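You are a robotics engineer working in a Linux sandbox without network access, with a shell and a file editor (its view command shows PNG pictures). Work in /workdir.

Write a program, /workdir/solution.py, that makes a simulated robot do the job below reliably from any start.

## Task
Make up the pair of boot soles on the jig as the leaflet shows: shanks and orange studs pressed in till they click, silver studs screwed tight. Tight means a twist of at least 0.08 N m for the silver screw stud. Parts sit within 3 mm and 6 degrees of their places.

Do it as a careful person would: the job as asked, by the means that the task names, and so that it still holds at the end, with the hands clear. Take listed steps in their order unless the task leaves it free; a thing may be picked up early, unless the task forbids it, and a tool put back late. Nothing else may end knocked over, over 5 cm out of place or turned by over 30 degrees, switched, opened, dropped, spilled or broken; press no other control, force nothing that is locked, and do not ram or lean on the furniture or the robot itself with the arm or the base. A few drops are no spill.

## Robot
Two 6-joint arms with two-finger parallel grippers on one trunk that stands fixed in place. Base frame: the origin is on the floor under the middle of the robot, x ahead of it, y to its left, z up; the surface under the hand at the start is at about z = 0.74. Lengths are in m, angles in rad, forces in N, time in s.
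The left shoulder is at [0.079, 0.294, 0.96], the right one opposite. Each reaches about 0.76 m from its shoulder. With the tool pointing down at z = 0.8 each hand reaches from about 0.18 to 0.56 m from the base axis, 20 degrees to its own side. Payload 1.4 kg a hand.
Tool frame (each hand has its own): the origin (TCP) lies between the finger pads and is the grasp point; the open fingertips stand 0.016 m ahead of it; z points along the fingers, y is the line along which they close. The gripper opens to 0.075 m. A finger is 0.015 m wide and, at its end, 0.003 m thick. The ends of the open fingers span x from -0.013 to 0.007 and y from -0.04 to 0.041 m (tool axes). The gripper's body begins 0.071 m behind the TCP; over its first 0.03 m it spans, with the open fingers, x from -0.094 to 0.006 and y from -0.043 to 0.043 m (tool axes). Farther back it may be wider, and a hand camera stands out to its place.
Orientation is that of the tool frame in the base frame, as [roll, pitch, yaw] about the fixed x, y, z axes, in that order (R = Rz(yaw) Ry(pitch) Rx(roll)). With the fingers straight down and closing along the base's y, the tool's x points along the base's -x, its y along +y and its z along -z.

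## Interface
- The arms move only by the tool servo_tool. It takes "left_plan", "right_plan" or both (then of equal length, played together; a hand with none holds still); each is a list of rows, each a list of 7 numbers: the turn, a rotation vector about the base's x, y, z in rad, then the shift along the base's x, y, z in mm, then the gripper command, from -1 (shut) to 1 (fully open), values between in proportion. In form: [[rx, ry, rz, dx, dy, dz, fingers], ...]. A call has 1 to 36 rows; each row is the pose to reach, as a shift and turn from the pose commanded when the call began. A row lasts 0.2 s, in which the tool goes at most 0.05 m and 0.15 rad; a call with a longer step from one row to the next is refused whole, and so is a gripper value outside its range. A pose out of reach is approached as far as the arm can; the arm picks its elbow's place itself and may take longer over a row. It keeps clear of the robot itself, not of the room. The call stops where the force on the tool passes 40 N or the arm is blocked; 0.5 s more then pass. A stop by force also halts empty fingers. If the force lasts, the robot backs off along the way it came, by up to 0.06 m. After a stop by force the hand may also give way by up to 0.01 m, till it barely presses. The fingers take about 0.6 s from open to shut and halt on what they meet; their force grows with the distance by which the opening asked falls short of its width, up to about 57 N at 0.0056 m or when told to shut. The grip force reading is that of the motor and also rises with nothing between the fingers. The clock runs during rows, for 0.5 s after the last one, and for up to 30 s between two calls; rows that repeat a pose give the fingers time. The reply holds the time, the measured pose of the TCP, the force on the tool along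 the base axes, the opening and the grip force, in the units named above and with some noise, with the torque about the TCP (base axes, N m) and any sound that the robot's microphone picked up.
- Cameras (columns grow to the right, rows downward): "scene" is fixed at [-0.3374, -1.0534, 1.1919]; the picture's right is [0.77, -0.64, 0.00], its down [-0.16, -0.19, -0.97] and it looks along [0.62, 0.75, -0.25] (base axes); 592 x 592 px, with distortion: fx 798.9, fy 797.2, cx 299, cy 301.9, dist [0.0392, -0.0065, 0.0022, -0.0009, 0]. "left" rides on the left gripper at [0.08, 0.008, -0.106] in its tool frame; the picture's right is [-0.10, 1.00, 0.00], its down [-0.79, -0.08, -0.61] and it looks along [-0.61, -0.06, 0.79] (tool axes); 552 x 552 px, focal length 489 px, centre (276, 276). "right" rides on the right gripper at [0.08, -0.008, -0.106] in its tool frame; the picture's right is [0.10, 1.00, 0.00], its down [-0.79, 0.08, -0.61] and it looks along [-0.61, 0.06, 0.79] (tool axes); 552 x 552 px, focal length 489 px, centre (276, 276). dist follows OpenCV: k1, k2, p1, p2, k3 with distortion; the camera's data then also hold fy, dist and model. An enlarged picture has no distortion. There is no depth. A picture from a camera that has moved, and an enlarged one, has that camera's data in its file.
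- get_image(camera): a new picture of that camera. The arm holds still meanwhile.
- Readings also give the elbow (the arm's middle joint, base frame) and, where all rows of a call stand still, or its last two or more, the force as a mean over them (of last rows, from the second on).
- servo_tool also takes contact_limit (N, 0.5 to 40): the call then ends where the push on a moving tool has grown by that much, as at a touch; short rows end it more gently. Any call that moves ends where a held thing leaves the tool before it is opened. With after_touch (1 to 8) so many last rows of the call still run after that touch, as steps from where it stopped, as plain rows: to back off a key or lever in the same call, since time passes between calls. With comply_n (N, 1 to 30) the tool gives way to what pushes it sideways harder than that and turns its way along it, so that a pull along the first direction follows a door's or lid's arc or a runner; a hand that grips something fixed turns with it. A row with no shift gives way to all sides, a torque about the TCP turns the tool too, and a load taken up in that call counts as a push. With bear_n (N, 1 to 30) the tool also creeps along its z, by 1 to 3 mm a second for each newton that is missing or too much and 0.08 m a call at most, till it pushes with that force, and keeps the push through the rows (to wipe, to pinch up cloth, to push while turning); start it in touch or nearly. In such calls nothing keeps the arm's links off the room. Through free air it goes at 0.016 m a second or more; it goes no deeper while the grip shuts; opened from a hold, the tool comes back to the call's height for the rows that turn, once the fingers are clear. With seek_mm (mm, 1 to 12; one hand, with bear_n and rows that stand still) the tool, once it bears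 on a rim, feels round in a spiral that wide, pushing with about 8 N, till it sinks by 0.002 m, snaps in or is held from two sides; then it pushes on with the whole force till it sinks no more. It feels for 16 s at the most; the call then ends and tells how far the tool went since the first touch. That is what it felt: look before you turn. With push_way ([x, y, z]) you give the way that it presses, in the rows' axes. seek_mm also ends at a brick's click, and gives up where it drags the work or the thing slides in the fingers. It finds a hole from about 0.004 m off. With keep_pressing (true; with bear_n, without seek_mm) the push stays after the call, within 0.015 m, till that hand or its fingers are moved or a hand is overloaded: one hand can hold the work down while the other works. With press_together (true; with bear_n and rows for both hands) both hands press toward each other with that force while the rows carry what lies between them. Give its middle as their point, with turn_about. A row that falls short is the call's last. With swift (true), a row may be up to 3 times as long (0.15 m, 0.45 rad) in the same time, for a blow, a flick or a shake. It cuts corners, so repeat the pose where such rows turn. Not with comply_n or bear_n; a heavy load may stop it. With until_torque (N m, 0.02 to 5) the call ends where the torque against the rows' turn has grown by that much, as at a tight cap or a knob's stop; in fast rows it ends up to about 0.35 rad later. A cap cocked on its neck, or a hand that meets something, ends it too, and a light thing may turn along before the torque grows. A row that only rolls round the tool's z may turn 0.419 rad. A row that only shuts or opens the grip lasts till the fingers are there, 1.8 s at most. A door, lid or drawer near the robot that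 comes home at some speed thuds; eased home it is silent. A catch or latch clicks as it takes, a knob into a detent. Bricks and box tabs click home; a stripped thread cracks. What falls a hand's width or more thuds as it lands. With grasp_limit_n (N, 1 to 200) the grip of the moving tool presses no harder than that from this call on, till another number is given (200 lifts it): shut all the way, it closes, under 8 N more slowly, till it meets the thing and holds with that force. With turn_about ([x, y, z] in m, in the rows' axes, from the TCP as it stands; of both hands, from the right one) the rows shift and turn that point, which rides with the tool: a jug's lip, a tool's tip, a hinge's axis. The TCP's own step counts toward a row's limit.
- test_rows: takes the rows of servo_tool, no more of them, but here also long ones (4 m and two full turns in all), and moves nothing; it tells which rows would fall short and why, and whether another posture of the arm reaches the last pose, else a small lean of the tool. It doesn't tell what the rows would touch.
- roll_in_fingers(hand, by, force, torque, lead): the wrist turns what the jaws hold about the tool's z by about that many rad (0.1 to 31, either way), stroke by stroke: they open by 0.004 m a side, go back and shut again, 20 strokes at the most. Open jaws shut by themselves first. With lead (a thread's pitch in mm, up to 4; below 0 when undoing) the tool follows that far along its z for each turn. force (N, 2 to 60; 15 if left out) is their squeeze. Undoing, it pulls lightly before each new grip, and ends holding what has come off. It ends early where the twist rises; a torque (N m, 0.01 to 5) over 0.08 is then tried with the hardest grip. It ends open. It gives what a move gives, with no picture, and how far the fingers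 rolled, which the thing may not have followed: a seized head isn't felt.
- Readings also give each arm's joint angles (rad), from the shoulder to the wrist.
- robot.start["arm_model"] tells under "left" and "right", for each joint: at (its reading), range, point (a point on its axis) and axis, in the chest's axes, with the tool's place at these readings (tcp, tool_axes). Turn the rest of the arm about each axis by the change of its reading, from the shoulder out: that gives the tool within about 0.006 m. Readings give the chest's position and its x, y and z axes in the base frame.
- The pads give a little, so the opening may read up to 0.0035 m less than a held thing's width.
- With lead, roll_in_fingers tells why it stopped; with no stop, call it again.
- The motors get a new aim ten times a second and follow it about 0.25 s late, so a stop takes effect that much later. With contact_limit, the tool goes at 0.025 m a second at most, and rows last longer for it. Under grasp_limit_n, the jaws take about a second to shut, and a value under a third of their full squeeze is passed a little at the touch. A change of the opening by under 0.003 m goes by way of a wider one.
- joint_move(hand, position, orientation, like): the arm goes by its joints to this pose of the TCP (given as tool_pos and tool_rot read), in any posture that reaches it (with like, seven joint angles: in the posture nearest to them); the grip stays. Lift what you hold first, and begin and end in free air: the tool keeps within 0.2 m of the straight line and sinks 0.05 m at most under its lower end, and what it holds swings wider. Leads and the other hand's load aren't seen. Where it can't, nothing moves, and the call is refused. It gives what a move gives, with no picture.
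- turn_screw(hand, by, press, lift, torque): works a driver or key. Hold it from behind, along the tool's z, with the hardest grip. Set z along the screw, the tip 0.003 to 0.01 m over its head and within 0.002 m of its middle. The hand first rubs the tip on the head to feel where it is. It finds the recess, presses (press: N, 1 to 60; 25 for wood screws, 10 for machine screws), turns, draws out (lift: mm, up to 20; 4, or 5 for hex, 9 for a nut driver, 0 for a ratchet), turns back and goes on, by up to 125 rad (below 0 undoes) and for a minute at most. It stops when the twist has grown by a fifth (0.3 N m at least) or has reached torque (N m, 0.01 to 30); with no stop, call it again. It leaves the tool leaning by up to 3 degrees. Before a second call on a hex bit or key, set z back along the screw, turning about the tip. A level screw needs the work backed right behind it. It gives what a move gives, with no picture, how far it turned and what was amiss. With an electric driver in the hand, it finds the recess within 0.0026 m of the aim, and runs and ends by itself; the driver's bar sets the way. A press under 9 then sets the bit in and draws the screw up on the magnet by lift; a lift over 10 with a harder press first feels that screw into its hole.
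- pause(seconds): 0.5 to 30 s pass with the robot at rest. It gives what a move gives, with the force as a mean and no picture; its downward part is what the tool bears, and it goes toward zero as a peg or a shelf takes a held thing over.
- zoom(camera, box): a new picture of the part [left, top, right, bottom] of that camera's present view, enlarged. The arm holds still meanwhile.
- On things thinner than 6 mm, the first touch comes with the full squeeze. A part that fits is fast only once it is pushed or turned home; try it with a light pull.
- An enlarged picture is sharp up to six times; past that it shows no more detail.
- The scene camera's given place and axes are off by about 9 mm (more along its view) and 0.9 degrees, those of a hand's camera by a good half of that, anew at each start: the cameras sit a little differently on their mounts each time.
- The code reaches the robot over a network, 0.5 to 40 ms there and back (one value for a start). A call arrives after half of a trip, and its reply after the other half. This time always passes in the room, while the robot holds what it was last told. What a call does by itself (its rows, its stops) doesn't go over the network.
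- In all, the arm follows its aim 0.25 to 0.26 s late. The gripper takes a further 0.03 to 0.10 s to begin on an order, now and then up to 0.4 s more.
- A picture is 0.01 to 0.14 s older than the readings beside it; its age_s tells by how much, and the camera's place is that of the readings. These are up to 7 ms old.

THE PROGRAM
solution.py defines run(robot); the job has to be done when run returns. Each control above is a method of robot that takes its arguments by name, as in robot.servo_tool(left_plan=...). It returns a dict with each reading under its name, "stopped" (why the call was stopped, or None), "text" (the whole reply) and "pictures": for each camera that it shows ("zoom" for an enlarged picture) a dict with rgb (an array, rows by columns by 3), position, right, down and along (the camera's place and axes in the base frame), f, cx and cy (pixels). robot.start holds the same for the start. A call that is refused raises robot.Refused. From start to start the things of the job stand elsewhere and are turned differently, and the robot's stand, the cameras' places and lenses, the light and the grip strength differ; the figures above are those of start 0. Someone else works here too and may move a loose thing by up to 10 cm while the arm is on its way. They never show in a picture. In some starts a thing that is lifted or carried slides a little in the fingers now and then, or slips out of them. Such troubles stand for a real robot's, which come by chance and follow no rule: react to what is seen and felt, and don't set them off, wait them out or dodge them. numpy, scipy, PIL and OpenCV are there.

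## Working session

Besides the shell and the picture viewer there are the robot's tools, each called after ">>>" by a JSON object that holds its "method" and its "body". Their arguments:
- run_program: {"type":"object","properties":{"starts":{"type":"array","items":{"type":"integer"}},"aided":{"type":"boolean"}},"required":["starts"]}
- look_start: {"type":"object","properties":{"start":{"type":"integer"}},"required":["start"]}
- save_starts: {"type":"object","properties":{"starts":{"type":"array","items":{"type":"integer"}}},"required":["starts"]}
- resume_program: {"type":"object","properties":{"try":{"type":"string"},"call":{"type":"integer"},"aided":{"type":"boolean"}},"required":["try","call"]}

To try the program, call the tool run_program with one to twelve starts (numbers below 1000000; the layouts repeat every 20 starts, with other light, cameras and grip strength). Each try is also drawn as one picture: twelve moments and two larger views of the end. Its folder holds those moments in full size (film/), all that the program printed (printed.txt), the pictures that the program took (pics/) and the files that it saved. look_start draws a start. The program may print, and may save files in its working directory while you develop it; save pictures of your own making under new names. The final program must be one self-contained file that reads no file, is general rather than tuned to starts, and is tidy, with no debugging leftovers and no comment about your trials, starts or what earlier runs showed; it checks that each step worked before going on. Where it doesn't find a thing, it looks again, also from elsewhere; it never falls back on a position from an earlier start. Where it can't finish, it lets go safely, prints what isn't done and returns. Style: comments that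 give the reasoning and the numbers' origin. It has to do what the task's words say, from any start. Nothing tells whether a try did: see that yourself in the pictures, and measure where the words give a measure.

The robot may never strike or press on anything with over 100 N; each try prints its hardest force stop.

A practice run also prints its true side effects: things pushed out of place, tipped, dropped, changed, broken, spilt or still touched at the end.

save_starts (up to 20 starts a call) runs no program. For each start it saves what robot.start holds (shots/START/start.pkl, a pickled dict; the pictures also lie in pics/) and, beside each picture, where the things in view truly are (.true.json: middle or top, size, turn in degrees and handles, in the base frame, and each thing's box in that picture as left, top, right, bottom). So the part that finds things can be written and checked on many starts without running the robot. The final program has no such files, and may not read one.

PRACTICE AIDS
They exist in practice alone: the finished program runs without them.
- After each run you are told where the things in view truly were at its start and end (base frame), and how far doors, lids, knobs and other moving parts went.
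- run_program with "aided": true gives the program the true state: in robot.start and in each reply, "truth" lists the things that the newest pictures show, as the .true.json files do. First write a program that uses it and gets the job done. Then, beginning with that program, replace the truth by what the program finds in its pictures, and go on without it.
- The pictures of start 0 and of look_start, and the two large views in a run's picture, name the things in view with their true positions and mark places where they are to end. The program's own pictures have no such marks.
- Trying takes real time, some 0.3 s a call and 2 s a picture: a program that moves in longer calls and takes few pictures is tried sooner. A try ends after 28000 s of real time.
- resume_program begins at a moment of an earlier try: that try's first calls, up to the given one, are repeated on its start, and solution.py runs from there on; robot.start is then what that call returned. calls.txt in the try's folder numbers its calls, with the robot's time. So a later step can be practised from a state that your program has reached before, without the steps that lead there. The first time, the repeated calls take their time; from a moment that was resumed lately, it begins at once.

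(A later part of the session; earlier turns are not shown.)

```bash
cd /workdir; cat src/c_vision.py
```

```text
# ---------------------------------------------------------------- pictures

class View:
    """One picture, the camera's pose as the arm believes it, and what hides the scene in it."""

    def __init__(self, picture, camera):
        self.picture, self.rgb = picture, np.asarray(picture["rgb"])
        self.f = picture["f"]
        self.centre = np.array([picture["cx"], picture["cy"]], float)
        self.camera = camera
        self.hidden = np.zeros(self.rgb.shape[:2], np.uint8)
        self.channels = {}

    def channel(self, name):
        """Ratios of colours, as logarithms: they change little with the light."""
        if name not in self.channels:
            colour = np.log(self.rgb.astype(np.float32) + 12)
            r, g, b = colour.transpose(2, 0, 1)
            self.channels[name] = np.ascontiguousarray({
                "blue": b - r, "orange": r - g, "yellow": g - b, "grey": b - g, "red": r, "deep": b,
                "dark": -np.maximum(r, b), "ink": -(r + g + b) / 3, "colour": colour}[name])
        return self.channels[name]

    def project(self, T, P):
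        Q = at(inv(self.camera) @ T, P)
        return Q[..., :2] / np.maximum(Q[..., 2:], 5 * MM) * self.f + self.centre

    def sample(self, image, uv, outside=np.nan):
        m = (uv - 0.5).astype(np.float32).reshape(len(uv), -1, 2)
        values = cv2.remap(image, m, None, cv2.INTER_LINEAR, borderValue=(outside,) * 3)
        return values.reshape(uv.shape[:-1] + image.shape[2:])

    def sees(self, uv):
        return self.sample(self.hidden, uv, 255) == 0

    def hide(self, T, P, convex=True, margin=3):
        """Marks the pixels that a body covers."""
        uv = np.round(self.project(T, P)).astype(np.int32)
        uv = cv2.convexHull(uv) if convex else uv
        cv2.fillPoly(self.hidden, [uv], 255)
        cv2.polylines(self.hidden, [uv], True, 255, 2 * margin + 1)

    def ground(self, uv, z):
        """Where a pixel's ray meets the level z."""
        ray = self.camera[:3, :3] @ np.r_[(np.asarray(uv) - self.centre) / self.f, 1]
        return self.camera[:3, 3] + ray * (z - self.camera[2, 3]) / min(ray[2], -1e-3)

    def plan(self, image, z, area, cell):
        """An image laid out on the level z as seen from above; nan where it is not seen."""
        x, y = np.meshgrid(np.arange(*area[0], cell), np.arange(*area[1], cell))
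        uv = self.project(np.eye(4), np.stack([x, y, np.full(x.shape, z)], -1))
        return np.where(self.sees(uv), self.sample(image, uv), np.nan)


class Marks:
    """Points on a thing's contours, with the contour's direction D at each.

    Kind "edge": the channel is higher on the left of D, seen from the camera. Kind "line": it is
    higher on a stripe `width` wide. Kind "step": the colour changes in any way. Less contrast
    than `least` does not count."""

    def __init__(self, P, D, channel, kind, least, width=0.0):
        self.P, self.D, self.channel, self.kind, self.least, self.width = P, D, channel, kind, least, width

    def placed(self, T):
        return Marks(at(T, self.P), self.D @ T[:3, :3].T, self.channel, self.kind, self.least, self.width)

    def only(self, keep):
        return Marks(self.P[keep], self.D[keep], self.channel, self.kind, self.least, self.width)

    def beside(self, view, T, body):
        """Those marks that lie outside a convex body's silhouette."""
        hull = cv2.convexHull(view.project(T, body).astype(np.float32))
        return self.only(np.array([cv2.pointPolygonTest(hull, (float(u), float(v)), True) < -1
                                   for u, v in view.project(T, self.P)], bool))

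    def lay(self, view, T):
        """The points in sight, their pixels, and the contour's outward normals there."""
        uv = view.project(T, self.P)
        t = view.project(T, self.P + self.D * 0.1 * MM) - uv
        n = np.c_[-t[:, 1], t[:, 0]] / np.maximum(norm(t, axis=1), 1e-9)[:, None]
        ok = view.sees(uv) if len(uv) else np.zeros(0, bool)
        return self.P[ok], uv[ok], n[ok]

    def contrast(self, view, uv, n, blur):
        """How well the picture shows this kind of contour at these pixels."""
        key = (self.channel, blur)
        if key not in view.channels:
            view.channels[key] = cv2.GaussianBlur(view.channel(self.channel), (0, 0), blur)
        image = view.channels[key]
        gap = 2.5 * blur + self.width * view.f / 0.4 if self.kind == "line" else 1.5 * blur
        inner, outer = view.sample(image, uv - gap * n), view.sample(image, uv + gap * n)
        c = inner - outer
        if self.kind == "line":
            c = view.sample(image, uv) - (inner + outer) / 2 - abs(c) / 4
        elif self.kind == "step":
            c = norm(c, axis=-1)
        return np.nan_to_num(c) / self.least * view.sees(uv)

    def trace(self, view, uv, n, reach):
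        """Along each normal, the offset in pixels of the best contour, and whether there is one."""
        s = np.arange(-reach - 0.5, reach + 0.6, 0.5)
        c = self.contrast(view, uv[:, None] + n[:, None] * s[:, None], n[:, None], 0.8)
        peak = (c[:, 1:-1] >= c[:, :-2]) & (c[:, 1:-1] > c[:, 2:])
        i = 1 + np.argmax(peak * c[:, 1:-1] * (1 - 0.5 * (s[1:-1] / reach) ** 2), 1)
        rows = np.arange(len(c))
        a, b, d = c[rows, i - 1], c[rows, i], c[rows, i + 1]
        offset = s[i] + 0.25 * (a - d) / np.minimum(a - 2 * b + d, -1e-6)
        return offset, (b > 1) & peak[rows, i - 1]


class Fit:
    """A thing's pose from its contours in a view, held near a guess.

    `marks(view, T)` lists the contours; `slack` is how far the guess may be off, as three shifts
    along and three turns about the thing's own axes through `pivot`. Afterwards T is the pose and
    share the part of the contour in sight that was met.

    Blur makes every edge show up to a pixel inside or outside its place. On a part 60 pixels wide
    that would pass for 4 mm of depth, so each kind of edge has its swell as a further unknown."""

    def __init__(self, view, marks, guess, slack, pivot=(0, 0, 0), search=14):
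        self.view, self.marks, self.guess, self.pivot = view, marks, guess, np.asarray(pivot, float)
        swells = [0.7 if m.kind == "edge" else 0.3 if m.kind == "step" else 0.05 for m in marks(view, guess)]
        self.slack = np.r_[slack, swells]
        self.x = np.zeros(len(self.slack))
        self.share, self.count, self.doubt = 0.0, 0, self.slack
        if search > 4:
            self.slide(search)
        for reach in [r for r in (16, 11, 7) if r < search * 0.6] + [5, 3.5, 2.5, 2]:
            self.refine(reach)
        self.T = self.moved(self.x)

    def moved(self, x):
        return self.guess @ pose(x[:3]) @ about(self.pivot, x[3:6])

    def laid(self):
        """For each kind of contour in sight: it, its points, their pixels and normals, and its number."""
        T = self.moved(self.x)
        found = [(m, *m.lay(self.view, T)) for m in self.marks(self.view, T)]
        return [(*f, np.full(len(f[1]), k)) for k, f in enumerate(found) if len(f[1])]

    def slide(self, search):
        """Slides the whole pattern over the picture first, so that no contour takes its neighbour's place."""
        laid = self.laid()
        if not laid:
            return
        step = max(1.0, search / 12)
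        g = np.arange(-12, 13) * step
        shifts = np.stack(np.meshgrid(g, g), -1).reshape(-1, 2)
        score = sum(np.clip(m.contrast(self.view, uv[:, None] + shifts, n[:, None], step), 0, 2).sum(0)
                    for m, _, uv, n, _ in laid)
        best = shifts[np.argmax(score * (1 - 0.15 * (norm(shifts, axis=1) / search) ** 2))]
        P, uv, n, kind = (np.concatenate([f[k] for f in laid]) for k in (1, 2, 3, 4))
        self.solve(P, uv + best, n, kind, 3 * step)

    def refine(self, reach):
        laid = self.laid()
        if not laid:
            return
        traced = [m.trace(self.view, uv, n, reach) for m, _, uv, n, _ in laid]
        P, uv, n, kind = (np.concatenate([f[k] for f in laid]) for k in (1, 2, 3, 4))
        offset, ok = (np.concatenate([t[k] for t in traced]) for k in (0, 1))
        miss = self.solve(P[ok], (uv + n * offset[:, None])[ok], n[ok], kind[ok], reach / 3.5)
        self.count = int((abs(miss) < 1.2).sum())
        self.share = self.count / len(P)

    def solve(self, P, uv, n, kind, scale):
        """Gauss-Newton steps in which a point counts the less the farther it is off."""
        def misses(x):
            return ((self.view.project(self.moved(x), P) - uv) * n).sum(1) + x[6:][kind]
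        for _ in range(5):
            r = misses(self.x)
            J = np.c_[np.stack([(misses(self.x + d) - r) / 1e-6 for d in np.eye(6, len(self.x)) * 1e-6], 1),
                      np.eye(len(self.x) - 6)[kind]]
            w = 1 / (1 + (r / scale) ** 2) / (2 * scale) ** 2
            H = J.T @ (J * w[:, None]) + np.diag(self.slack ** -2.0)
            self.x = self.x - np.linalg.solve(H, J.T @ (w * r) + self.x / self.slack ** 2)
        self.doubt = np.sqrt(np.diag(inv(H)))
        return misses(self.x)


def slack(shift, lift, lean, turn):
    """Room for a fit: level and upright shifts in mm, lean and turn in degrees."""
    return [shift * MM, shift * MM, lift * MM, lean * DEG, lean * DEG, turn * DEG]


def rim(view, T, body, channel, least, kind="edge", step=2.5):
    """Marks on the silhouette of a convex body, `step` pixels apart."""
    uv = view.project(T, body).astype(np.float32)
    order = cv2.convexHull(uv, clockwise=True, returnPoints=False)[:, 0]
    run = np.r_[0, np.cumsum(norm(np.roll(uv[order], -1, 0) - uv[order], axis=1))]
    s = np.arange(step / 2, run[-1], max(step, run[-1] / 250))
    i = np.searchsorted(run, s) - 1
    a, d = body[order[i]], body[np.roll(order, -1)[i]] - body[order[i]]
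    return Marks(a + d * ((s - run[i]) / np.diff(run)[i])[:, None], d / norm(d, axis=1)[:, None],
                 channel, kind, least)


def rounds(centres, radius, step):
    parts = [along(circle(radius, c[2], 96, c), step) for c in centres]
    return np.vstack([p[0] for p in parts]), np.vstack([p[1] for p in parts])


def sole_marks(side):
    """The painted rings, the holes' mouths, the top face's edge and the foot of the side wall."""
    studs = on_sole(side, ORANGE_HOLES + SILVER_HOLES)
    rings = Marks(*rounds(studs, RING_RADIUS, 1.5 * MM), "red", "line", 0.1, 1 * MM)
    mouths = [rounds(on_sole(side, PIN_HOLES), 3.9 * MM, 1.5 * MM), rounds(studs, 3.1 * MM, 1.5 * MM),
              rounds(on_sole(side, SHANK_HOLES), 2.8 * MM, 1.5 * MM)]
    holes = Marks(np.vstack([m[0] for m in mouths]), -np.vstack([m[1] for m in mouths]), "deep", "edge", 0.2)
    P, D = along(sole_outline(side), 3 * MM)

    def marks(view, T, floor=None):
        # Where the side wall shows, the top edge is a step to darker blue, which some lights
        # wipe out, and the step to another colour lies at the wall's foot.
        wall = (np.cross(D, UP) * (at(inv(T), view.camera[:3, 3]) - P)).sum(1) > 0
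        return [rings, holes, Marks(P[wall], D[wall], "deep", "edge", 0.12),
                Marks(P - np.outer(wall, UP) * SOLE_THICK, D, "blue", "edge", 0.25)]
    return marks


def silver_marks(view, T, floor=None):
    """The steel mirrors what is round it, so any change of colour counts: on the hexagon's
    edges that face the camera, and on the cone's outline."""
    eye = at(inv(T), view.camera[:3, 3])
    P, D = along(HEXAGON, 0.8 * MM)
    foot = Marks(P, D, "colour", "step", 0.12)
    facing = (np.cross(D, UP) * (eye - P)).sum(1) > 0
    shoulder = foot.placed(pose(UP * HEXAGON_HEIGHT))
    return [foot.only(facing), shoulder.only(facing), shoulder.only(~facing).beside(view, T, SILVER_CONE),
            rim(view, T, SILVER_CONE, "colour", 0.12, "step")]


def pegged_marks(body, channel, least, pegs):
    """The outline of a body and, as far as they show over the level `floor`, of its pegs."""
    def marks(view, T, floor=np.inf):
        found = [rim(view, T, body, channel, least)]
        for place, length in pegs:
            peg = lathe([(2.8, 0), (2.8, 1.3 - length / MM), (1.5, -length / MM)]) + place
            found[0] = found[0].beside(view, T, peg)
            side = rim(view, T, peg, channel, least).beside(view, T, body)
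            found.append(side.only(at(T, side.P)[:, 2] > floor))
        return found
    return marks


def bar_marks(view, T, floor=None):
    """Its outline, and the holes in the face that shows. Both faces are alike."""
    face = BAR_BODY[:, 2].max() * (at(inv(T), view.camera[:3, 3])[2] > 0)
    P, D = rounds([(x, 0, face) for x in (-PIN_Y, PIN_Y)], 3.9 * MM, 1 * MM)
    return [rim(view, T, BAR_BODY, "yellow", 0.15), Marks(P, -D if face else D, "red", "edge", 0.15)]


def print_marks(side):
    """The outline of a sole, printed on the jig."""
    return Marks(*along(sole_outline(side), 3 * MM), "ink", "line", 0.025, 0.5 * MM).placed(
        pose([0, SIDES[side] * PIN_Y, 0]))


def plate_sides():
    P, D = along(PLATE, 4 * MM)
    return Marks(P, D, "grey", "edge", 0.08).only(abs(D[:, 0]) > 0.5)


def sight_jig(view):
    """First the grey plate, which faces the robot give or take; then its edges; then the print."""
    T = find_shape(view, view.channel("grey") > -0.22, PLATE, JIG_Z, np.arange(-40, 41, 4) * DEG)
    edges = Marks(*along(PLATE, 4 * MM), "grey", "edge", 0.08)
    T = Fit(view, lambda *_: [edges], T, slack(15, 12, 4, 4), MIDDLE, 36).T
    prints = [print_marks(side) for side in SIDES]
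    fit = Fit(view, lambda *_: prints, T, slack(8, 8, 3, 3), MIDDLE, 24)
    return fit if good(fit, 200, 0.7) else None


def finger_points(opening, sign):
    return (FINGER + [0, opening / 2, 0]) * [1, sign, 1]


def finger_marks(opening):
    parts = []
    for sign in (1, -1):
        F = finger_points(opening, sign)
        for a, b, n in zip(F, F[1:], (14, 14, 4, 8, 16)):
            t = np.linspace(0.3, 0.6, n) if n == 4 else np.linspace(0.1, 0.85, n)
            parts.append((a + t[:, None] * (b - a), np.tile(sign * (b - a) / norm(b - a), (n, 1))))
    return Marks(np.vstack([p[0] for p in parts]), np.vstack([p[1] for p in parts]), "dark", "edge", 0.15)


def hide_gripper(view, T, opening, margin=3):
    for sign in (1, -1):
        F = finger_points(opening, sign)
        root = np.array([[8 * MM, sign * (opening / 2 + 30 * MM), -66 * MM], [8 * MM, sign * opening / 2, -66 * MM],
                         [-75 * MM, sign * (opening / 2 + 2 * MM), -66 * MM]])
        pad = F[3] - UP * 27 * MM
        view.hide(T, np.vstack([F[1:5], pad, F[4] + (F[5] - F[4]) * 0.48]), margin=margin)
        view.hide(T, np.vstack([F[:2], pad, F[4] + (F[5] - F[4]) * 0.48, root]), margin=margin)
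    view.hide(T, np.array([[x, y, z] for x, z in ((6, -54), (20, -85)) for y in (-90, 90)]) * MM)


def find_shape(view, mask, outline, z, yaws):
    """The pose at which a level outline best covers a colour mask and leaves its surroundings free."""
    cell, size, found = 2 * MM, 100, []
    plan = np.nan_to_num(view.plan(mask.astype(np.float32) * 2 - 1, z, BENCH, cell)).astype(np.float32)
    for yaw in yaws:
        corners = np.round(((outline - MIDDLE) @ rot(UP * yaw).T)[:, :2] / cell + size).astype(np.int32)
        pattern = np.zeros((2 * size + 1,) * 2, np.float32)
        cv2.polylines(pattern, [corners], True, -0.7, 9)
        cv2.fillPoly(pattern, [corners], 1)
        _, score, _, (i, j) = cv2.minMaxLoc(cv2.filter2D(plan, -1, pattern, borderType=cv2.BORDER_CONSTANT))
        found.append((score, BENCH[0][0] + i * cell, BENCH[1][0] + j * cell, z, yaw))
    return flat(*max(found)[1:]) @ pose(-MIDDLE)


def find_bodies(view, mask, body, z, yaws=(0.0,)):
    """Poses, on the level z, at which a convex body's silhouette covers a blob of the mask."""
    mask = cv2.morphologyEx((mask & (view.hidden == 0)).astype(np.uint8), cv2.MORPH_OPEN, np.ones((3, 3)))
    _, labels, stats, _ = cv2.connectedComponentsWithStats(mask)

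    def silhouette(T):
        hull = cv2.convexHull(np.round(view.project(T, body) - 0.5).astype(np.int32))
        return (cv2.fillPoly(np.zeros_like(mask), [hull], 1) > 0) & (view.hidden == 0)

    def middle(pixels):
        return view.ground(np.argwhere(pixels).mean(0)[::-1] + 0.5, z + body[:, 2].max() / 2)

    def overlap(T, blob):
        drawn = silhouette(T)
        return (drawn & blob).sum() / (drawn | blob).sum()

    found = []
    for k in np.flatnonzero(stats[1:, cv2.CC_STAT_AREA] > 60) + 1:
        blob = labels == k
        centre = middle(blob)
        T = max((flat(*centre[:2], z, yaw) for yaw in yaws), key=lambda T: overlap(T, blob))
        # Perspective, and what the gripper hides, shift the middles of blob and silhouette alike.
        for _ in range(5):
            if overlap(T, blob) > 0.3:
                T = pose(centre - middle(silhouette(T))) @ T
        if overlap(T, blob) > 0.5 and T[0, 3] < BENCH[0][1]:       # farther off it is a figure on the leaflet
            found.append(T)
    return found


def good(fit, count, share=0.6):
    return fit.count >= count and fit.share >= share


class Part:
    """A kind of loose part: its shape and looks, and how the fingers may take it.

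    It is gripped across its x axis, at `waist`, where it is `width` wide, and looks the same again
    after a turn by `period`. `pins` lists where it meets what it is put on, as (point, height over
    its seat at which they meet). A part that lies free may be gripped askew by one of `skews`
    (degrees), since the closing fingers turn it, and short of its waist by one of `shifts` (mm);
    one that stands in holes, by fingers that lean sideways by one of `rolls` (degrees)."""

    waist, middle = pose(UP * 0.7 * MM), np.zeros(3)
    pitch = 1.5         # degrees by which one picture may change its pitch in the fingers
    skews = rolls = shifts = (0,)
    turns = (0,)        # degrees by which the turn that its blob suggests may be wrong
    least_tilt = 25
    unrolls = 180       # degrees of roll that level fingers take out as they close
    pegged = True
    sure = 0.75         # the share of its contours that a true fit meets
    top = 0.0           # height of its origin over the ground

    def __init__(self, name, body, width, period, pins, mask, marks, **more):
        self.name, self.body, self.width, self.period = name, body, width * MM, period * DEG
        self.pins, self.mask, self.marks = pins, mask, marks
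        self.entered, self.centre = 2 * MM, (body.min(0) + body.max(0)) / 2
        self.__dict__.update(more)

    def hide(self, view, T):
        view.hide(T, self.body)

    def settled(self, T):
        """A measured pose, made level on the board or the table if it is nearly that."""
        for z in (BOARD_Z + self.top, TABLE_Z + self.top):
            if abs(at(T, self.middle)[2] - z) < 4 * MM and lean_of(T) < 2 * DEG:
                return flat(*T[:2, 3], z, yaw_of(T))
        return T

    def unrolled(self, T):
        """A pose with the roll about the part's length taken out, as far as the closing fingers will do that."""
        return T @ about(self.centre, [-np.clip(roll_of(T), -self.unrolls * DEG, self.unrolls * DEG), 0, 0])

    def footprint(self):
        hull = cv2.convexHull(self.body[:, :2].astype(np.float32), returnPoints=False)[:, 0]
        return along(self.body[hull] * [1, 1, 0], 3 * MM)[0]

    def fits_on(self, view, z, room, search, lie=np.eye(4)):
        """Fits for all parts of this kind that lie on the level z, in the pose `lie` give or take a turn."""
        found = []
        for T in find_bodies(view, self.mask(view), at(lie, self.body), z, np.arange(0, self.period, 6 * DEG)):
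            fits = [Fit(view, self.marks, T @ pose(R=rot(UP * turn * DEG)) @ lie, room, search=search)
                    for turn in self.turns]
            found.append(max(fits, key=lambda fit: fit.count))
        return found

    def find(self, view):
        """The poses of all parts of this kind that stand in the board's holes."""
        return [fit.T for fit in self.fits_on(view, BOARD_Z, slack(4, 0.5, 0.1, 5), 8) if good(fit, 25)]


class Bar(Part):
    """Shifted or fallen, it may also lie on the table or the soles, slope down from their edges,
    or stand on its own edge."""

    def rolled(self, angle):
        """Its pose on the ground after rolling over by this angle, in its former frame."""
        T = about(self.centre, [angle, 0, 0])
        return raised(T, -at(T, self.body)[:, 2].min())

    def gaps(self, T, points):
        """How far each point is from the bar, seen from above."""
        return norm(np.maximum(abs(at(inv(T), points)[:, :2]) - self.body[:, :2].max(0), 0), axis=1)

    def find(self, view):
        fits = [fit for z in (BOARD_Z, TABLE_Z, JIG_Z + SOLE_THICK)
                for fit in self.fits_on(view, z, slack(8, 0.5, 0.1, 5), 24)]
        if fits and not good(fits[0], 25, 0.85):
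            # Half its length over the board's edge, it slopes by 11 degrees; with its end on it, by 6.
            for z, slope, roll in product((BOARD_Z - 6 * MM, BOARD_Z + 8 * MM), (0, -9, 9), (0, 90)):
                lie = pose(R=rot([0, slope * DEG, 0])) @ self.rolled(roll * DEG)
                fits += self.fits_on(view, z, slack(8, 8, 5, 5), 24, lie)
        # One picture tells height poorly, so a less likely lie must fit clearly better.
        best = None
        for fit in fits:
            best = fit if good(fit, 1.1 * best.count if best else 25) else best
        return [best.T] if best else []


class Sole(Part):
    """Gripped at its waist, whose sides are parallel but run 3 degrees askew. Fingers that meet
    it rolled by 10 degrees or more, the slope of its diagonal, would stand it on its edge."""

    def __init__(self, side):
        self.outline = sole_outline(side)
        super().__init__(
            side + " sole", np.vstack([self.outline, self.outline - UP * SOLE_THICK]), 51, 360,
            list(zip(on_sole(side, PIN_HOLES), (HEEL_PIN, TOE_PIN))),
            lambda view: view.channel("blue") > 0.35, sole_marks(side), middle=MIDDLE, skews=(0, 10, 20),
            waist=pose(on_sole(side, (34, -3.8)) - UP * SOLE_THICK, rot(UP * SIDES[side] * 3 * DEG)),
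            least_tilt=28, unrolls=4, top=SOLE_THICK, pegged=False)

    def hide(self, view, T):
        for z in (0, -SOLE_THICK / 2, -SOLE_THICK):
            view.hide(T, self.outline + UP * z, convex=False)

    def sight(self, view):
        T = find_shape(view, self.mask(view), self.outline, BOARD_Z + SOLE_THICK, np.arange(-90, 90, 4) * DEG)
        fit = Fit(view, self.marks, T, slack(15, 12, 4, 4), MIDDLE, 28)
        return fit if good(fit, 300, 0.7) else None

    def find(self, view):
        fit = self.sight(view)
        return [fit.T] if fit else []


def above_ground(view, channel):
    """A channel less its middle value in the picture, which is the wood's."""
    return view.channel(channel) - np.median(view.channel(channel)[view.hidden == 0])


# The masks' limits lie about halfway between the wood and the part.
SOLES = {side: Sole(side) for side in SIDES}
BAR = Bar("clamp bar", BAR_BODY, 18, 180, [(np.array([x, 0, 0]), HEEL_PIN - SOLE_THICK) for x in (-PIN_Y, PIN_Y)],
          lambda v: (v.channel("yellow") > 0.75) & (v.channel("orange") < 0.5), bar_marks,
          skews=range(0, 55, 3), shifts=(0, 20, 40), pegged=False)
SHANK_PEGS = [(np.array([x * MM, 0, 0]), PEG_LENGTH) for x in (-20, 20)]
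SHANK = Part("shank", SHANK_BODY, 13.4, 180, SHANK_PEGS, lambda v: above_ground(v, "dark") > 0.7,
             pegged_marks(SHANK_BODY, "dark", 0.2, SHANK_PEGS), rolls=range(0, 18, 2))
FALLEN_SHANK = Bar("fallen shank", SHANK_BODY, 13.4, 180, [], SHANK.mask, pegged_marks(SHANK_BODY, "dark", 0.2, []),
                   skews=(0, 15, 30), rolls=(0, 8, 16), pegged=False)
SHANK_BY_ENDS = Part("shank", SHANK_BODY, 56, 180, SHANK_PEGS, SHANK.mask, SHANK.marks)
ORANGE_PEG = [(np.zeros(3), ORANGE_PEG_LENGTH)]
ORANGE = Part("orange stud", ORANGE_BODY, 15, 6, ORANGE_PEG, lambda v: v.channel("orange") > 0.55,
              pegged_marks(ORANGE_BODY, "orange", 0.12, ORANGE_PEG), sure=0.6, pitch=0.3)
# The TCP lies 44 mm beside the wrist's axis and 185 mm below its middle. Leaning by 13 degrees
# puts the wrist right over the stud, so that it does the screwing nearly alone.
SILVER = Part("silver stud", SILVER_BODY, 15, 60, [(np.zeros(3), PEG_LENGTH)],
              lambda v: (above_ground(v, "grey") > 0.07) & (above_ground(v, "dark") < 0.9), silver_marks,
              least_tilt=13, entered=0.6 * MM, sure=0.6, pitch=0.3, turns=(0, 20, 40))
```

```bash
cd /workdir; cat src/e_arm.py; cat dev/ed.py; cat dev/res2.py; cat dev/drop.py; grep -n "_PARTS" dev/*.py
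```

```text
def camera_pose(picture):
    return pose(picture["position"], squared(np.array([picture[k] for k in ("right", "down", "along")]).T))


class Arm:
    """One arm with its camera. `read` is the tool's pose as the motors tell it, T as it truly is."""

    # What the readings do not show, and how large it may be: an offset in each joint, the droop
    # of the three pitch joints at full reach, and a lean of the whole arm.
    ERROR_SPREAD = np.array([1.5, 1.5, 1.5, 2, 2.5, 2.5, 1, 1, 1, 1, 1.5]) * DEG
    # The first joint has some 3 mm of play and the others stick. Coming down at this slant, always
    # outward and round the same way, leaves every joint in the same state at each arrival.
    SLANT = 0.3
    STIFFNESS = np.array([80, 80, 80, 13, 11, 11])      # N m per rad: torque readings over the joints' lag
    TRAVEL_Z = TABLE_Z + 0.085      # of the TCP: fingers and load clear the pins by 25 mm or more

    def __init__(self, robot, side):
        start = robot.start
        self.robot, self.side, self.sign = robot, side, SIDES[side]
        chest = pose(start["chest position"], squared(np.transpose(start["chest axes"])))
        self.joints = Joints(start["arm_model"][side], chest)
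        self.errors = np.zeros(len(self.ERROR_SPREAD))
        self.note(start)
        self.sent = self.rest = self.read
        self.grip, self.clicked = 1.0, False
        self.lead = np.zeros(6)     # by how much a command must lead the tool at the foot of the slant
        self.mount = self.drawn_mount = inv(self.read) @ camera_pose(start["pictures"][side])

    def note(self, reply):
        self.reply = reply
        self.opening = reply[self.side + "_grip_width"]
        self.read = pose(reply[self.side + "_tool_pos"],
                         Rotation.from_euler("xyz", reply[self.side + "_tool_rot"]).as_matrix())
        self.q = self.joints.solve(self.read, np.array(reply[self.side + "_joint angles"])[Joints.USED], False)

    @property
    def T(self):
        return self.truly(self.q, self.errors)

    def truly(self, q, errors):
        lever = -self.joints.forward(q)[1][2, 1:4] / 0.4
        T = self.joints.place(q + errors[:6] + np.r_[0, errors[6:9] * lever, 0, 0])
        return about(self.joints.points[0], [*errors[9:], 0]) @ T

    def angles(self, T):
        """The joint readings at which the tool truly has this pose, or comes nearest to it."""
        q = self.joints.solve(T, self.joints.home)
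        for _ in range(2):
            q = self.joints.solve(nudged(T, gap(self.truly(q, self.errors), self.joints.place(q))), q)
        return q

    def aim(self, T):
        return self.joints.place(self.angles(T))

    def reaches(self, T):
        """With 6 mm to spare, for what the next picture may add."""
        T = pose(self.outward(T) * 6 * MM) @ T
        miss = gap(self.truly(self.angles(T), self.errors), T)
        return norm(miss[:3]) < 0.5 * MM and norm(miss[3:]) < 0.4 * DEG

    def bearing(self, T):
        """The heading from the shoulder to a pose."""
        x, y, _ = T[:3, 3] - self.joints.points[0]
        return np.arctan2(y, x)

    def outward(self, T):
        return rot(UP * self.bearing(T))[:, 0]

    def over(self, T, height):
        """The pose on the slanted way down to T."""
        return pose(rot(UP * self.bearing(T)) @ [-self.SLANT, self.sign * self.SLANT, 1] * height) @ T

    def send(self, poses, **options):
        """Plays commanded poses, one a row, and returns why the call stopped early, if it did."""
        for first in range(0, len(poses), 36):
            part = poses[first:first + 36]
            steps = [gap(self.sent, T) for T in part]
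            rows = [[float(x) for x in (*s[3:], *s[:3] / MM, self.grip)] for s in steps]
            try:
                self.note(self.robot.servo_tool(**{self.side + "_plan": rows}, **options))
            except self.robot.Refused as refusal:
                raise Trouble(f"the {self.side} arm refused a move: {refusal}")
            heard = str(self.reply.get("heard"))        # a part snaps in, and pops when it is pulled out again
            if "snap" in heard or "pop" in heard:
                self.clicked = heard.rfind("snap") > heard.rfind("pop")
            self.sent = part[-1]
            if self.reply["stopped"]:
                self.sent = self.read
                return self.reply["stopped"]

    def play(self, poses):
        """Ends with two rows at rest, so that the readings hold for the next picture."""
        stopped = self.send(poses + poses[-1:] * 2)
        if stopped:
            raise Trouble(f"the {self.side} arm was stopped: {stopped}")

    @staticmethod
    def rows_for(start, end, pace):
        way = gap(start, end)
        return int(max(norm(way[:3]) / pace, norm(way[3:]) / 0.125)) + 1

    def line(self, start, end, pace):
        """Commanded poses along a straight line, all within reach."""
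        n, poses, q = self.rows_for(start, end, pace), [], self.joints.home
        for t in np.arange(1, n) / n:
            q = self.joints.solve(nudged(start, gap(start, end) * t), q)
            poses.append(self.joints.place(q))
        return poses + [end]

    def swing(self, start, end):
        """Commanded poses on the joints' own way, which never winds the wrist past its stops; kept from sagging."""
        a, b = (self.joints.solve(T, self.joints.home) for T in (start, end))
        floor, fine = min(start[2, 3], end[2, 3]), []
        for q in np.linspace(a, b, 100):
            T = self.joints.place(q)
            fine.append(self.joints.place(self.joints.solve(raised(T, max(0, floor - T[2, 3])), q)))
        poses = [start]
        for T, following in zip(fine, fine[1:] + [end]):
            if self.rows_for(poses[-1], following, 45 * MM) > 1:
                poses += self.line(poses[-1], T, 45 * MM)
        return poses[1:] + self.line(poses[-1], end, 45 * MM)

    def go(self, T, opening=None):
        """Up, across and down the slant to T, to within the few millimetres that the arm trails."""
        def high(T):
            return self.aim(raised(T, max(0, self.TRAVEL_Z - T[2, 3])))
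        lead, top, poses = self.over(T, 25 * MM), self.T, [self.sent]
        if top[2, 3] < self.TRAVEL_Z:       # slowly at first, while pegs or pins may still be in their holes
            top = raised(top, 22 * MM)
            poses += self.line(poses[-1], self.aim(top), 7 * MM)
        if opening is not None:             # only now, with the fingers clear of what they have let go
            self.send(poses[1:])
            self.set_jaws(opening)
            poses = [self.sent]
        way = gap(top, lead)
        if norm(way[:2]) > 25 * MM or norm(way[3:]) > 15 * DEG:
            poses += self.line(poses[-1], high(top), 25 * MM)
            poses += self.swing(poses[-1], high(lead))
        poses += self.line(poses[-1], self.aim(lead), 25 * MM)
        self.play(poses[1:] + self.line(poses[-1], self.aim(T), 7 * MM))
        self.lead, self.rest = gap(self.T, T), self.sent

    def land(self, T):
        """Backs off up the slant and comes down it anew, to rest at T, in the air. Returns the miss.

        Small corrections would be lost in the joints' friction or overshoot. A fresh approach with
        a corrected lead comes to rest within about 0.5 mm, and 1 mm in height."""
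        poses = [self.sent]
        back = self.over(self.T, max(0, T[2, 3] + 12 * MM - self.T[2, 3]))
        for stop, pace in ((back, 12), (self.over(T, 17 * MM), 12), (self.over(T, 6 * MM), 7), (T, 3)):
            poses += self.line(poses[-1], self.reachable(nudged(self.aim(stop), self.lead)), pace * MM)
        self.rest = poses[-1]
        self.play(poses[1:])
        miss = gap(self.T, T)
        self.lead = self.lead + 0.6 * miss
        return miss[:3]

    def settle(self, T):
        """Lands again and again, until the miss is small."""
        for _ in range(4):
            x, y, z = self.land(T)
            if np.hypot(x, y) < 1.3 * MM and abs(z) < 1 * MM:
                return

    def reachable(self, command):
        return self.joints.place(self.joints.solve(command, self.q))

    def creep(self, T):
        """Straight to a pose close by. The command keeps the lead that it has over the tool."""
        self.rest = self.reachable(nudged(self.sent, gap(self.T, T)))
        self.play(self.line(self.sent, self.rest, 3 * MM))

    def loaded(self, point, force):
        """The command that puts this force on a point, beyond what the command `rest` does.

        A command that simply lies lower would send so soft an arm skating outward. Instead each
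        joint's command leads by just the torque that the force needs, over its stiffness."""
        torques = self.joints.forward(self.q)[1].T @ np.r_[force, np.cross(point - self.T[:3, 3], force)]
        return self.joints.place(self.joints.solve(self.rest, self.q, False) + torques / self.STIFFNESS)

    def press(self, point, force, stir=0.0):
        """Pushes down at a point. Friction alone can hold a part on a chamfer; a sideways force
        `stir` that goes once round lets it slip in."""
        down, poses = -UP * force, [self.sent]
        ring = list(circle(stir, n=6) @ rot(UP * self.bearing(self.T)).T + down) if stir else []
        for load in [down] + ring + ring[:1] + [down] * bool(stir):
            poses += self.line(poses[-1], self.loaded(point, load), 15 * MM)
        return self.send(poses[1:] + poses[-1:] * 2)

    def fingertips(self):
        """Their lowest point."""
        tips = at(self.T, [CORNER * [a, 1, 1] + [0, b * self.opening / 2, 0] for a in (1, -1) for b in (1, -1)])
        return tips[np.argmin(tips[:, 2])]

    def twist(self):
        """The torque against a clockwise turn, seen from above."""
        return self.reply[self.side + "_ft_torque"][2]

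    def set_jaws(self, width):
        """Takes effect with the next rows."""
        self.grip = float(np.clip(2 * width / FULL_OPENING - 1, -1, 1))

    def jaws(self, width):
        self.set_jaws(width)
        self.send([self.sent] * 3)

    def look(self):
        """A picture is up to 0.14 s old, so it counts only if the camera has not moved since the last reading."""
        for _ in range(3):
            picture = self.robot.get_image(camera=self.side)["pictures"][self.side]
            if norm(picture["position"] - at(self.read, self.drawn_mount[:3, 3])) < 2.5 * MM:
                break
            self.send([self.sent] * 2)
        view = View(picture, self.T @ self.mount)
        hide_gripper(view, self.T, self.opening)
        return view

    def find_mount(self, view):
        """The camera's pose on the gripper, from the outline of the fingers in its picture."""
        bare, marks = View(view.picture, self.mount), finger_marks(self.opening)
        # The camera may sit 12 mm aside, twice that along its view, and a degree off its drawn place.
        # From a guess over 15 mm too near or too far, the outline would meet only one finger.
        fits = (Fit(bare, lambda *_: [marks], pose(self.mount[:3, 2] * depth * MM), slack(6, 8, 0.35, 0.35),
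                    self.mount[:3, 3], search=48) for depth in (0, -12, 12, -24, 24))
        return next((inv(fit.T) @ self.mount for fit in fits if fit.share > 0.7), None)

    def calibrate(self, sightings):
        """Finds the arm's errors from sightings (thing, its z, joint readings, its pose in the camera's
        frame): a thing lies level, and in one place from wherever it is seen."""
        n, things = len(self.errors), sorted({s[0] for s in sightings})
        spread = np.array([0.8 * MM, 0.8 * MM, 0.4 * MM, 0.2 * DEG, 0.2 * DEG, 0.2 * DEG])
        first = {k: self.truly(q, self.errors) @ self.mount @ seen for k, _, q, seen in sightings}

        def misses(x):
            places = dict(zip(things, x[n:].reshape(-1, 3)))
            return np.concatenate([x[:n] / self.ERROR_SPREAD] + [
                gap(flat(*places[k][:2], z, places[k][2]), self.truly(q, x[:n]) @ self.mount @ seen) / spread
                for k, z, q, seen in sightings])
        x = np.concatenate([self.errors] + [[*first[k][:2, 3], yaw_of(first[k])] for k in things])
        x = least_squares(misses, x, loss="soft_l1", f_scale=3, xtol=1e-4, ftol=1e-4).x
        self.errors = x[:n]


def sub(f,a,b):
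    s=open(f).read(); assert s.count(a)==1,(f,a,s.count(a)); open(f,'w').write(s.replace(a,b))
def cut(f,a,b,new):
    s=open(f).read();i=s.index(a);j=s.index(b,i) if b else len(s);open(f,'w').write(s[:i]+new+s[j:])
A,B,C,D,E,F=['/workdir/src/'+n+'.py' for n in('a_geom','b_parts','c_vision','d_joints','e_arm','f_work')]
def run(robot):
    global ROB
    import glob,re
    ROB=Rob(robot)
    best=[]
    for f in glob.glob(f'/workdir/runs/{RUN}*/dev.txt'):
        s=open(f).read();m=re.search(r'let go at \[(.*?)\]',s)
        if not m: continue
        p=np.array(m.group(1).split(),float)/1e3;before=s[:m.start()]
        k,side,name=re.findall(r'===== (\d+) (\w+) (.*?) \d\d:',before)[-1]
        ck=re.findall(r'CHECKPOINT before \d+ (\d+)',before)[-1]
        best.append((norm(p-np.array(ROB.start[side+'_tool_pos'])),f.split('/')[-2],int(ck),side,name))
    d,r,ck,side,name=min(best);LOG('RESUME',d,r,ck,side,name)
    W=restore(r,ck);_W.update(W)
    for w in W.values(): w.arm.note(ROB.start);w.arm.sent=w.arm.rest=w.arm.read;w.arm.set_jaws(w.arm.opening);w.loose=[];w.fitted=W['right'].fitted
    w=W[side];put,part,seat=w.steps('sole' if 'sole' in name else name)[0]
    w.part=part;w.parked=False
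    try: put(part,seat);print('done');w.part=None
    except Trouble as t: print('FAILED',t)
    w.withdraw()
# lets go of one part in mid-carry, to exercise the recovery
_enter0=Worker.enter;_drop={}
def _enter(self,seat):
    if not _drop:
        rng=np.random.default_rng(int(abs(ROB.start['left_tool_pos'][0]*1e4+ROB.start['right_tool_pos'][1]*1e5))+SALT)
        _drop.update(step=int(rng.choice(DROPS)),f=rng.uniform(*WHEN),roll=rng.choice([-0.9,0.9]));LOG('DROPPLAN',_drop)
    if len(self.fitted)+1==_drop['step'] and 'done' not in _drop:
        _drop['done']=1;arm=self.arm;cnt=[0]
        def send(poses,**k):
            del arm.send
            n=int(len(poses)*_drop['f'])
            arm.send(poses[:n]);g=arm.grip
            if _drop['roll'] and self.part is BAR:
                c=self.carried();arm.send(arm.line(arm.sent,arm.reachable(about(c[:3,3],c[:3,0]*_drop['roll'])@arm.sent),0.02))
            arm.set_jaws(self.part.width+14*MM);arm.send([arm.sent]*3);arm.grip=g;arm.send([arm.sent]*3)
            print('TEST: let go at',arm.T[:3,3]*1e3)
            return 'the held thing left the tool'
        arm.send=send
    return _enter0(self,seat)
Worker.enter=_enter
_wrap0=Worker.press_in
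def _pi(self,part,seat):
    _wrap0(self,part,seat)
    if 'done' in _drop and STOP: print('recovered');raise _Stop
Worker.press_in=_pi
dev/ck.py:2:_PARTS={p.name:p for p in [BAR,SHANK,FALLEN_SHANK,ORANGE,SILVER,*SOLES.values()]}
dev/ck.py:5:        def persistent_load(s,i): return None if i=='rob' else _PARTS[i]
dev/harness.py:51:_PARTS={p.name:p for p in [BAR,SHANK,FALLEN_SHANK,ORANGE,SILVER,*SOLES.values()]}
dev/harness.py:60:        def persistent_load(s,i): return ROB if i=='rob' else _PARTS[i]
```

```bash
cd /workdir; cat src/a_geom.py src/d_joints.py; ls runs | tail -30; for s in 41 48; do grep -n -B2 TEST runs/052_start$s/dev.txt | cut -c1-160; done
```

```text
from itertools import product

import cv2
import numpy as np
from scipy.optimize import least_squares
from scipy.spatial.transform import Rotation

MM = 1e-3
DEG = np.pi / 180
UP = np.array([0.0, 0.0, 1.0])
inv = np.linalg.inv
norm = np.linalg.norm


class Trouble(Exception):
    """A step that did not work; the message says what was seen or felt."""


# ---------------------------------------------------------------- geometry

def rot(v):
    """Rotation matrix of a rotation vector."""
    a = norm(v)
    if a < 1e-12:
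        return np.eye(3)
    x, y, z = np.asarray(v) / a
    k = np.array([[0, -z, y], [z, 0, -x], [-y, x, 0]])
    return np.eye(3) + np.sin(a) * k + (1 - np.cos(a)) * k @ k


def rotvec(R):
    return Rotation.from_matrix(R).as_rotvec()


def squared(R):
    """The rotation nearest to a matrix of rounded numbers."""
    u, _, vt = np.linalg.svd(R)
    return u @ vt


def pose(p=(0, 0, 0), R=None):
    T = np.eye(4)
    T[:3, 3] = p
    if R is not None:
        T[:3, :3] = R
    return T


def flat(x, y, z, yaw=0.0):
    """Pose of a thing that lies level."""
    return pose([x, y, z], rot(UP * yaw))


def at(T, P):
    return np.asarray(P) @ T[:3, :3].T + T[:3, 3]


def raised(T, dz):
    return pose(UP * dz) @ T


def about(point, turn):
    """The motion that turns by a rotation vector about a point."""
    R = rot(turn)
    return pose(point - R @ point, R)


def gap(A, B):
    """The shift and the turn, in base axes, that lead from pose A to pose B."""
    return np.r_[B[:3, 3] - A[:3, 3], rotvec(B[:3, :3] @ A[:3, :3].T)]


def nudged(T, step):
    return pose(T[:3, 3] + step[:3], rot(step[3:]) @ T[:3, :3])


def yaw_of(T):
    return np.arctan2(T[1, 0], T[0, 0])


def roll_of(T):
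    return np.arctan2(T[2, 1], T[2, 2])


def heading_of(tool):
    """Where the fingers point, seen from above: square to the line along which they close."""
    return np.arctan2(-tool[0, 1], tool[1, 1])


def lean_of(T):
    return np.arccos(np.clip(T[2, 2], -1, 1))


def wrap(a, period=2 * np.pi):
    return (a + period / 2) % period - period / 2


def circle(r, z=0.0, n=32, centre=(0, 0)):
    """Points round a level circle, anticlockwise from above."""
    a = np.arange(n) * 2 * np.pi / n
    return np.c_[centre[0] + r * np.cos(a), centre[1] + r * np.sin(a), np.full(n, z)]


def along(corners, step, closed=True):
    """Evenly spread points on a polyline, with the line's direction at each."""
    ends = np.roll(corners, -1, 0) if closed else corners[1:]
    d = ends - corners[:len(ends)]
    length = norm(d, axis=1)
    run = np.r_[0, np.cumsum(length)]
    s = np.arange(step / 2, run[-1], step)
    i = np.searchsorted(run, s) - 1
    return corners[i] + d[i] * ((s - run[i]) / length[i])[:, None], d[i] / length[i, None]


def hand_pose(point, heading, tilt, roll=0.0, held=(0, 0, 0)):
    """Tool pose that brings the tool point `held` to `point`.

    The fingers point down and lean by `tilt` toward `heading`, and close level, across the
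    heading. `roll` leans them to the left of the heading."""
    R = rot(UP * heading) @ rot([roll, 0, 0]) @ rot([0, -tilt, 0]) @ np.diag([-1.0, 1, -1])
    return pose(point - R @ np.asarray(held, float), R)


# ---------------------------------------------------------------- the arms

class Joints:
    """One arm's kinematics, from the model that the robot gives."""

    USED = [0, 1, 3, 4, 5, 6]       # the third of the seven joints is a dummy
    # Straighter than this the elbow gains under 10 mm of reach, and the robot's own solver balks.
    STRAIGHTEST = 0.6

    def __init__(self, model, chest):
        self.home = np.array(model["at"])[self.USED]
        self.low, self.high = (np.array(model["range"])[self.USED] + [0.04, -0.04]).T
        self.low[2] = self.STRAIGHTEST
        self.points = at(chest, model["point"])[self.USED]
        axes = np.array(model["axis"])[self.USED] @ chest[:3, :3].T
        self.axes = axes / norm(axes, axis=1)[:, None]
        self.tool = chest @ pose(model["tcp"], squared(np.array(model["tool_axes"]).T))

    def forward(self, q):
        """The tool's pose, and how it shifts and turns with each joint."""
        T, axes, points = np.eye(4), [], []
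        for axis, point, angle in zip(self.axes, self.points, q - self.home):
            axes.append(T[:3, :3] @ axis)
            points.append(at(T, point))
            T = T @ about(point, axis * angle)
        T = T @ self.tool
        return T, np.vstack([np.cross(axes, T[:3, 3] - points).T, np.transpose(axes)])

    def place(self, q):
        return self.forward(q)[0]

    def solve(self, T, q, limits=True):
        """Joint angles for a pose, starting from q. Out of reach, the lean gives way before the place."""
        weight = np.array([1, 1, 1, 0.1, 0.1, 0.1])
        low, high = (self.low, self.high) if limits else (-np.inf, np.inf)
        for _ in range(40):
            now, J = self.forward(q)
            e, J = weight * gap(now, T), weight[:, None] * J
            step = np.linalg.solve(J.T @ J + 1e-6 * np.eye(6), J.T @ e)
            free = ~((q <= low) & (step < 0) | (q >= high) & (step > 0))
            step = np.linalg.solve((J * free).T @ (J * free) + 1e-6 * np.eye(6), (J * free).T @ e)
            q = np.clip(q + step * min(1, 0.3 / max(abs(step).max(), 1e-9)), low, high)
            if abs(step).max() < 1e-4:
                break
        return q


045_start120
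045_start121
046_start122
046_start123
046_start124
046_start125
046_start126
046_start127
046_start128
046_start129
046_start130
046_start131
046_start132
046_start133
047_start126
048_start126
049_start40
049_start41
049_start42
049_start43
050_start40
051_start40
052_start41
052_start43
052_start44
052_start45
052_start46
052_start47
052_start48
052_start49
357-#148 t=275.2  left send<go<enter  (3, array([0.0, 0.0, 0.0])) -> [547.7 88.8 823.3] F [-0.3, 0.0, -0.5] M [-0.04, 0.0, 0.0] w 0.0278 0.0   1.3s
358-#149 t=276.6  left send<go<enter  (3, array([0.0, 0.0, 0.0])) -> [548.3 89.5 823.8] F [-0.5, 0.0, -1.0] M [0.02, 0.01, -0.06] w 0.0 43.4   1.2s
359:PRINT TEST: let go at [546.2 99.0 823.2]
403-#144 t=263.8  left send<go<enter  (3, array([0.0, 0.0, 0.0])) -> [609.2 249.8 807.7] F [0.2, -0.5, -0.8] M [0.01, 0.0, 0.01] w 0.0277 0.1   1.2s
404-#145 t=265.1  left send<go<enter  (3, array([0.0, 0.0, 0.0])) -> [609.2 250.0 807.7] F [0.1, 0.5, -0.9] M [0.01, 0.01, 0.02] w 0.0 42.9   1.1s
405:PRINT TEST: let go at [604.1 250.5 807.4]
```

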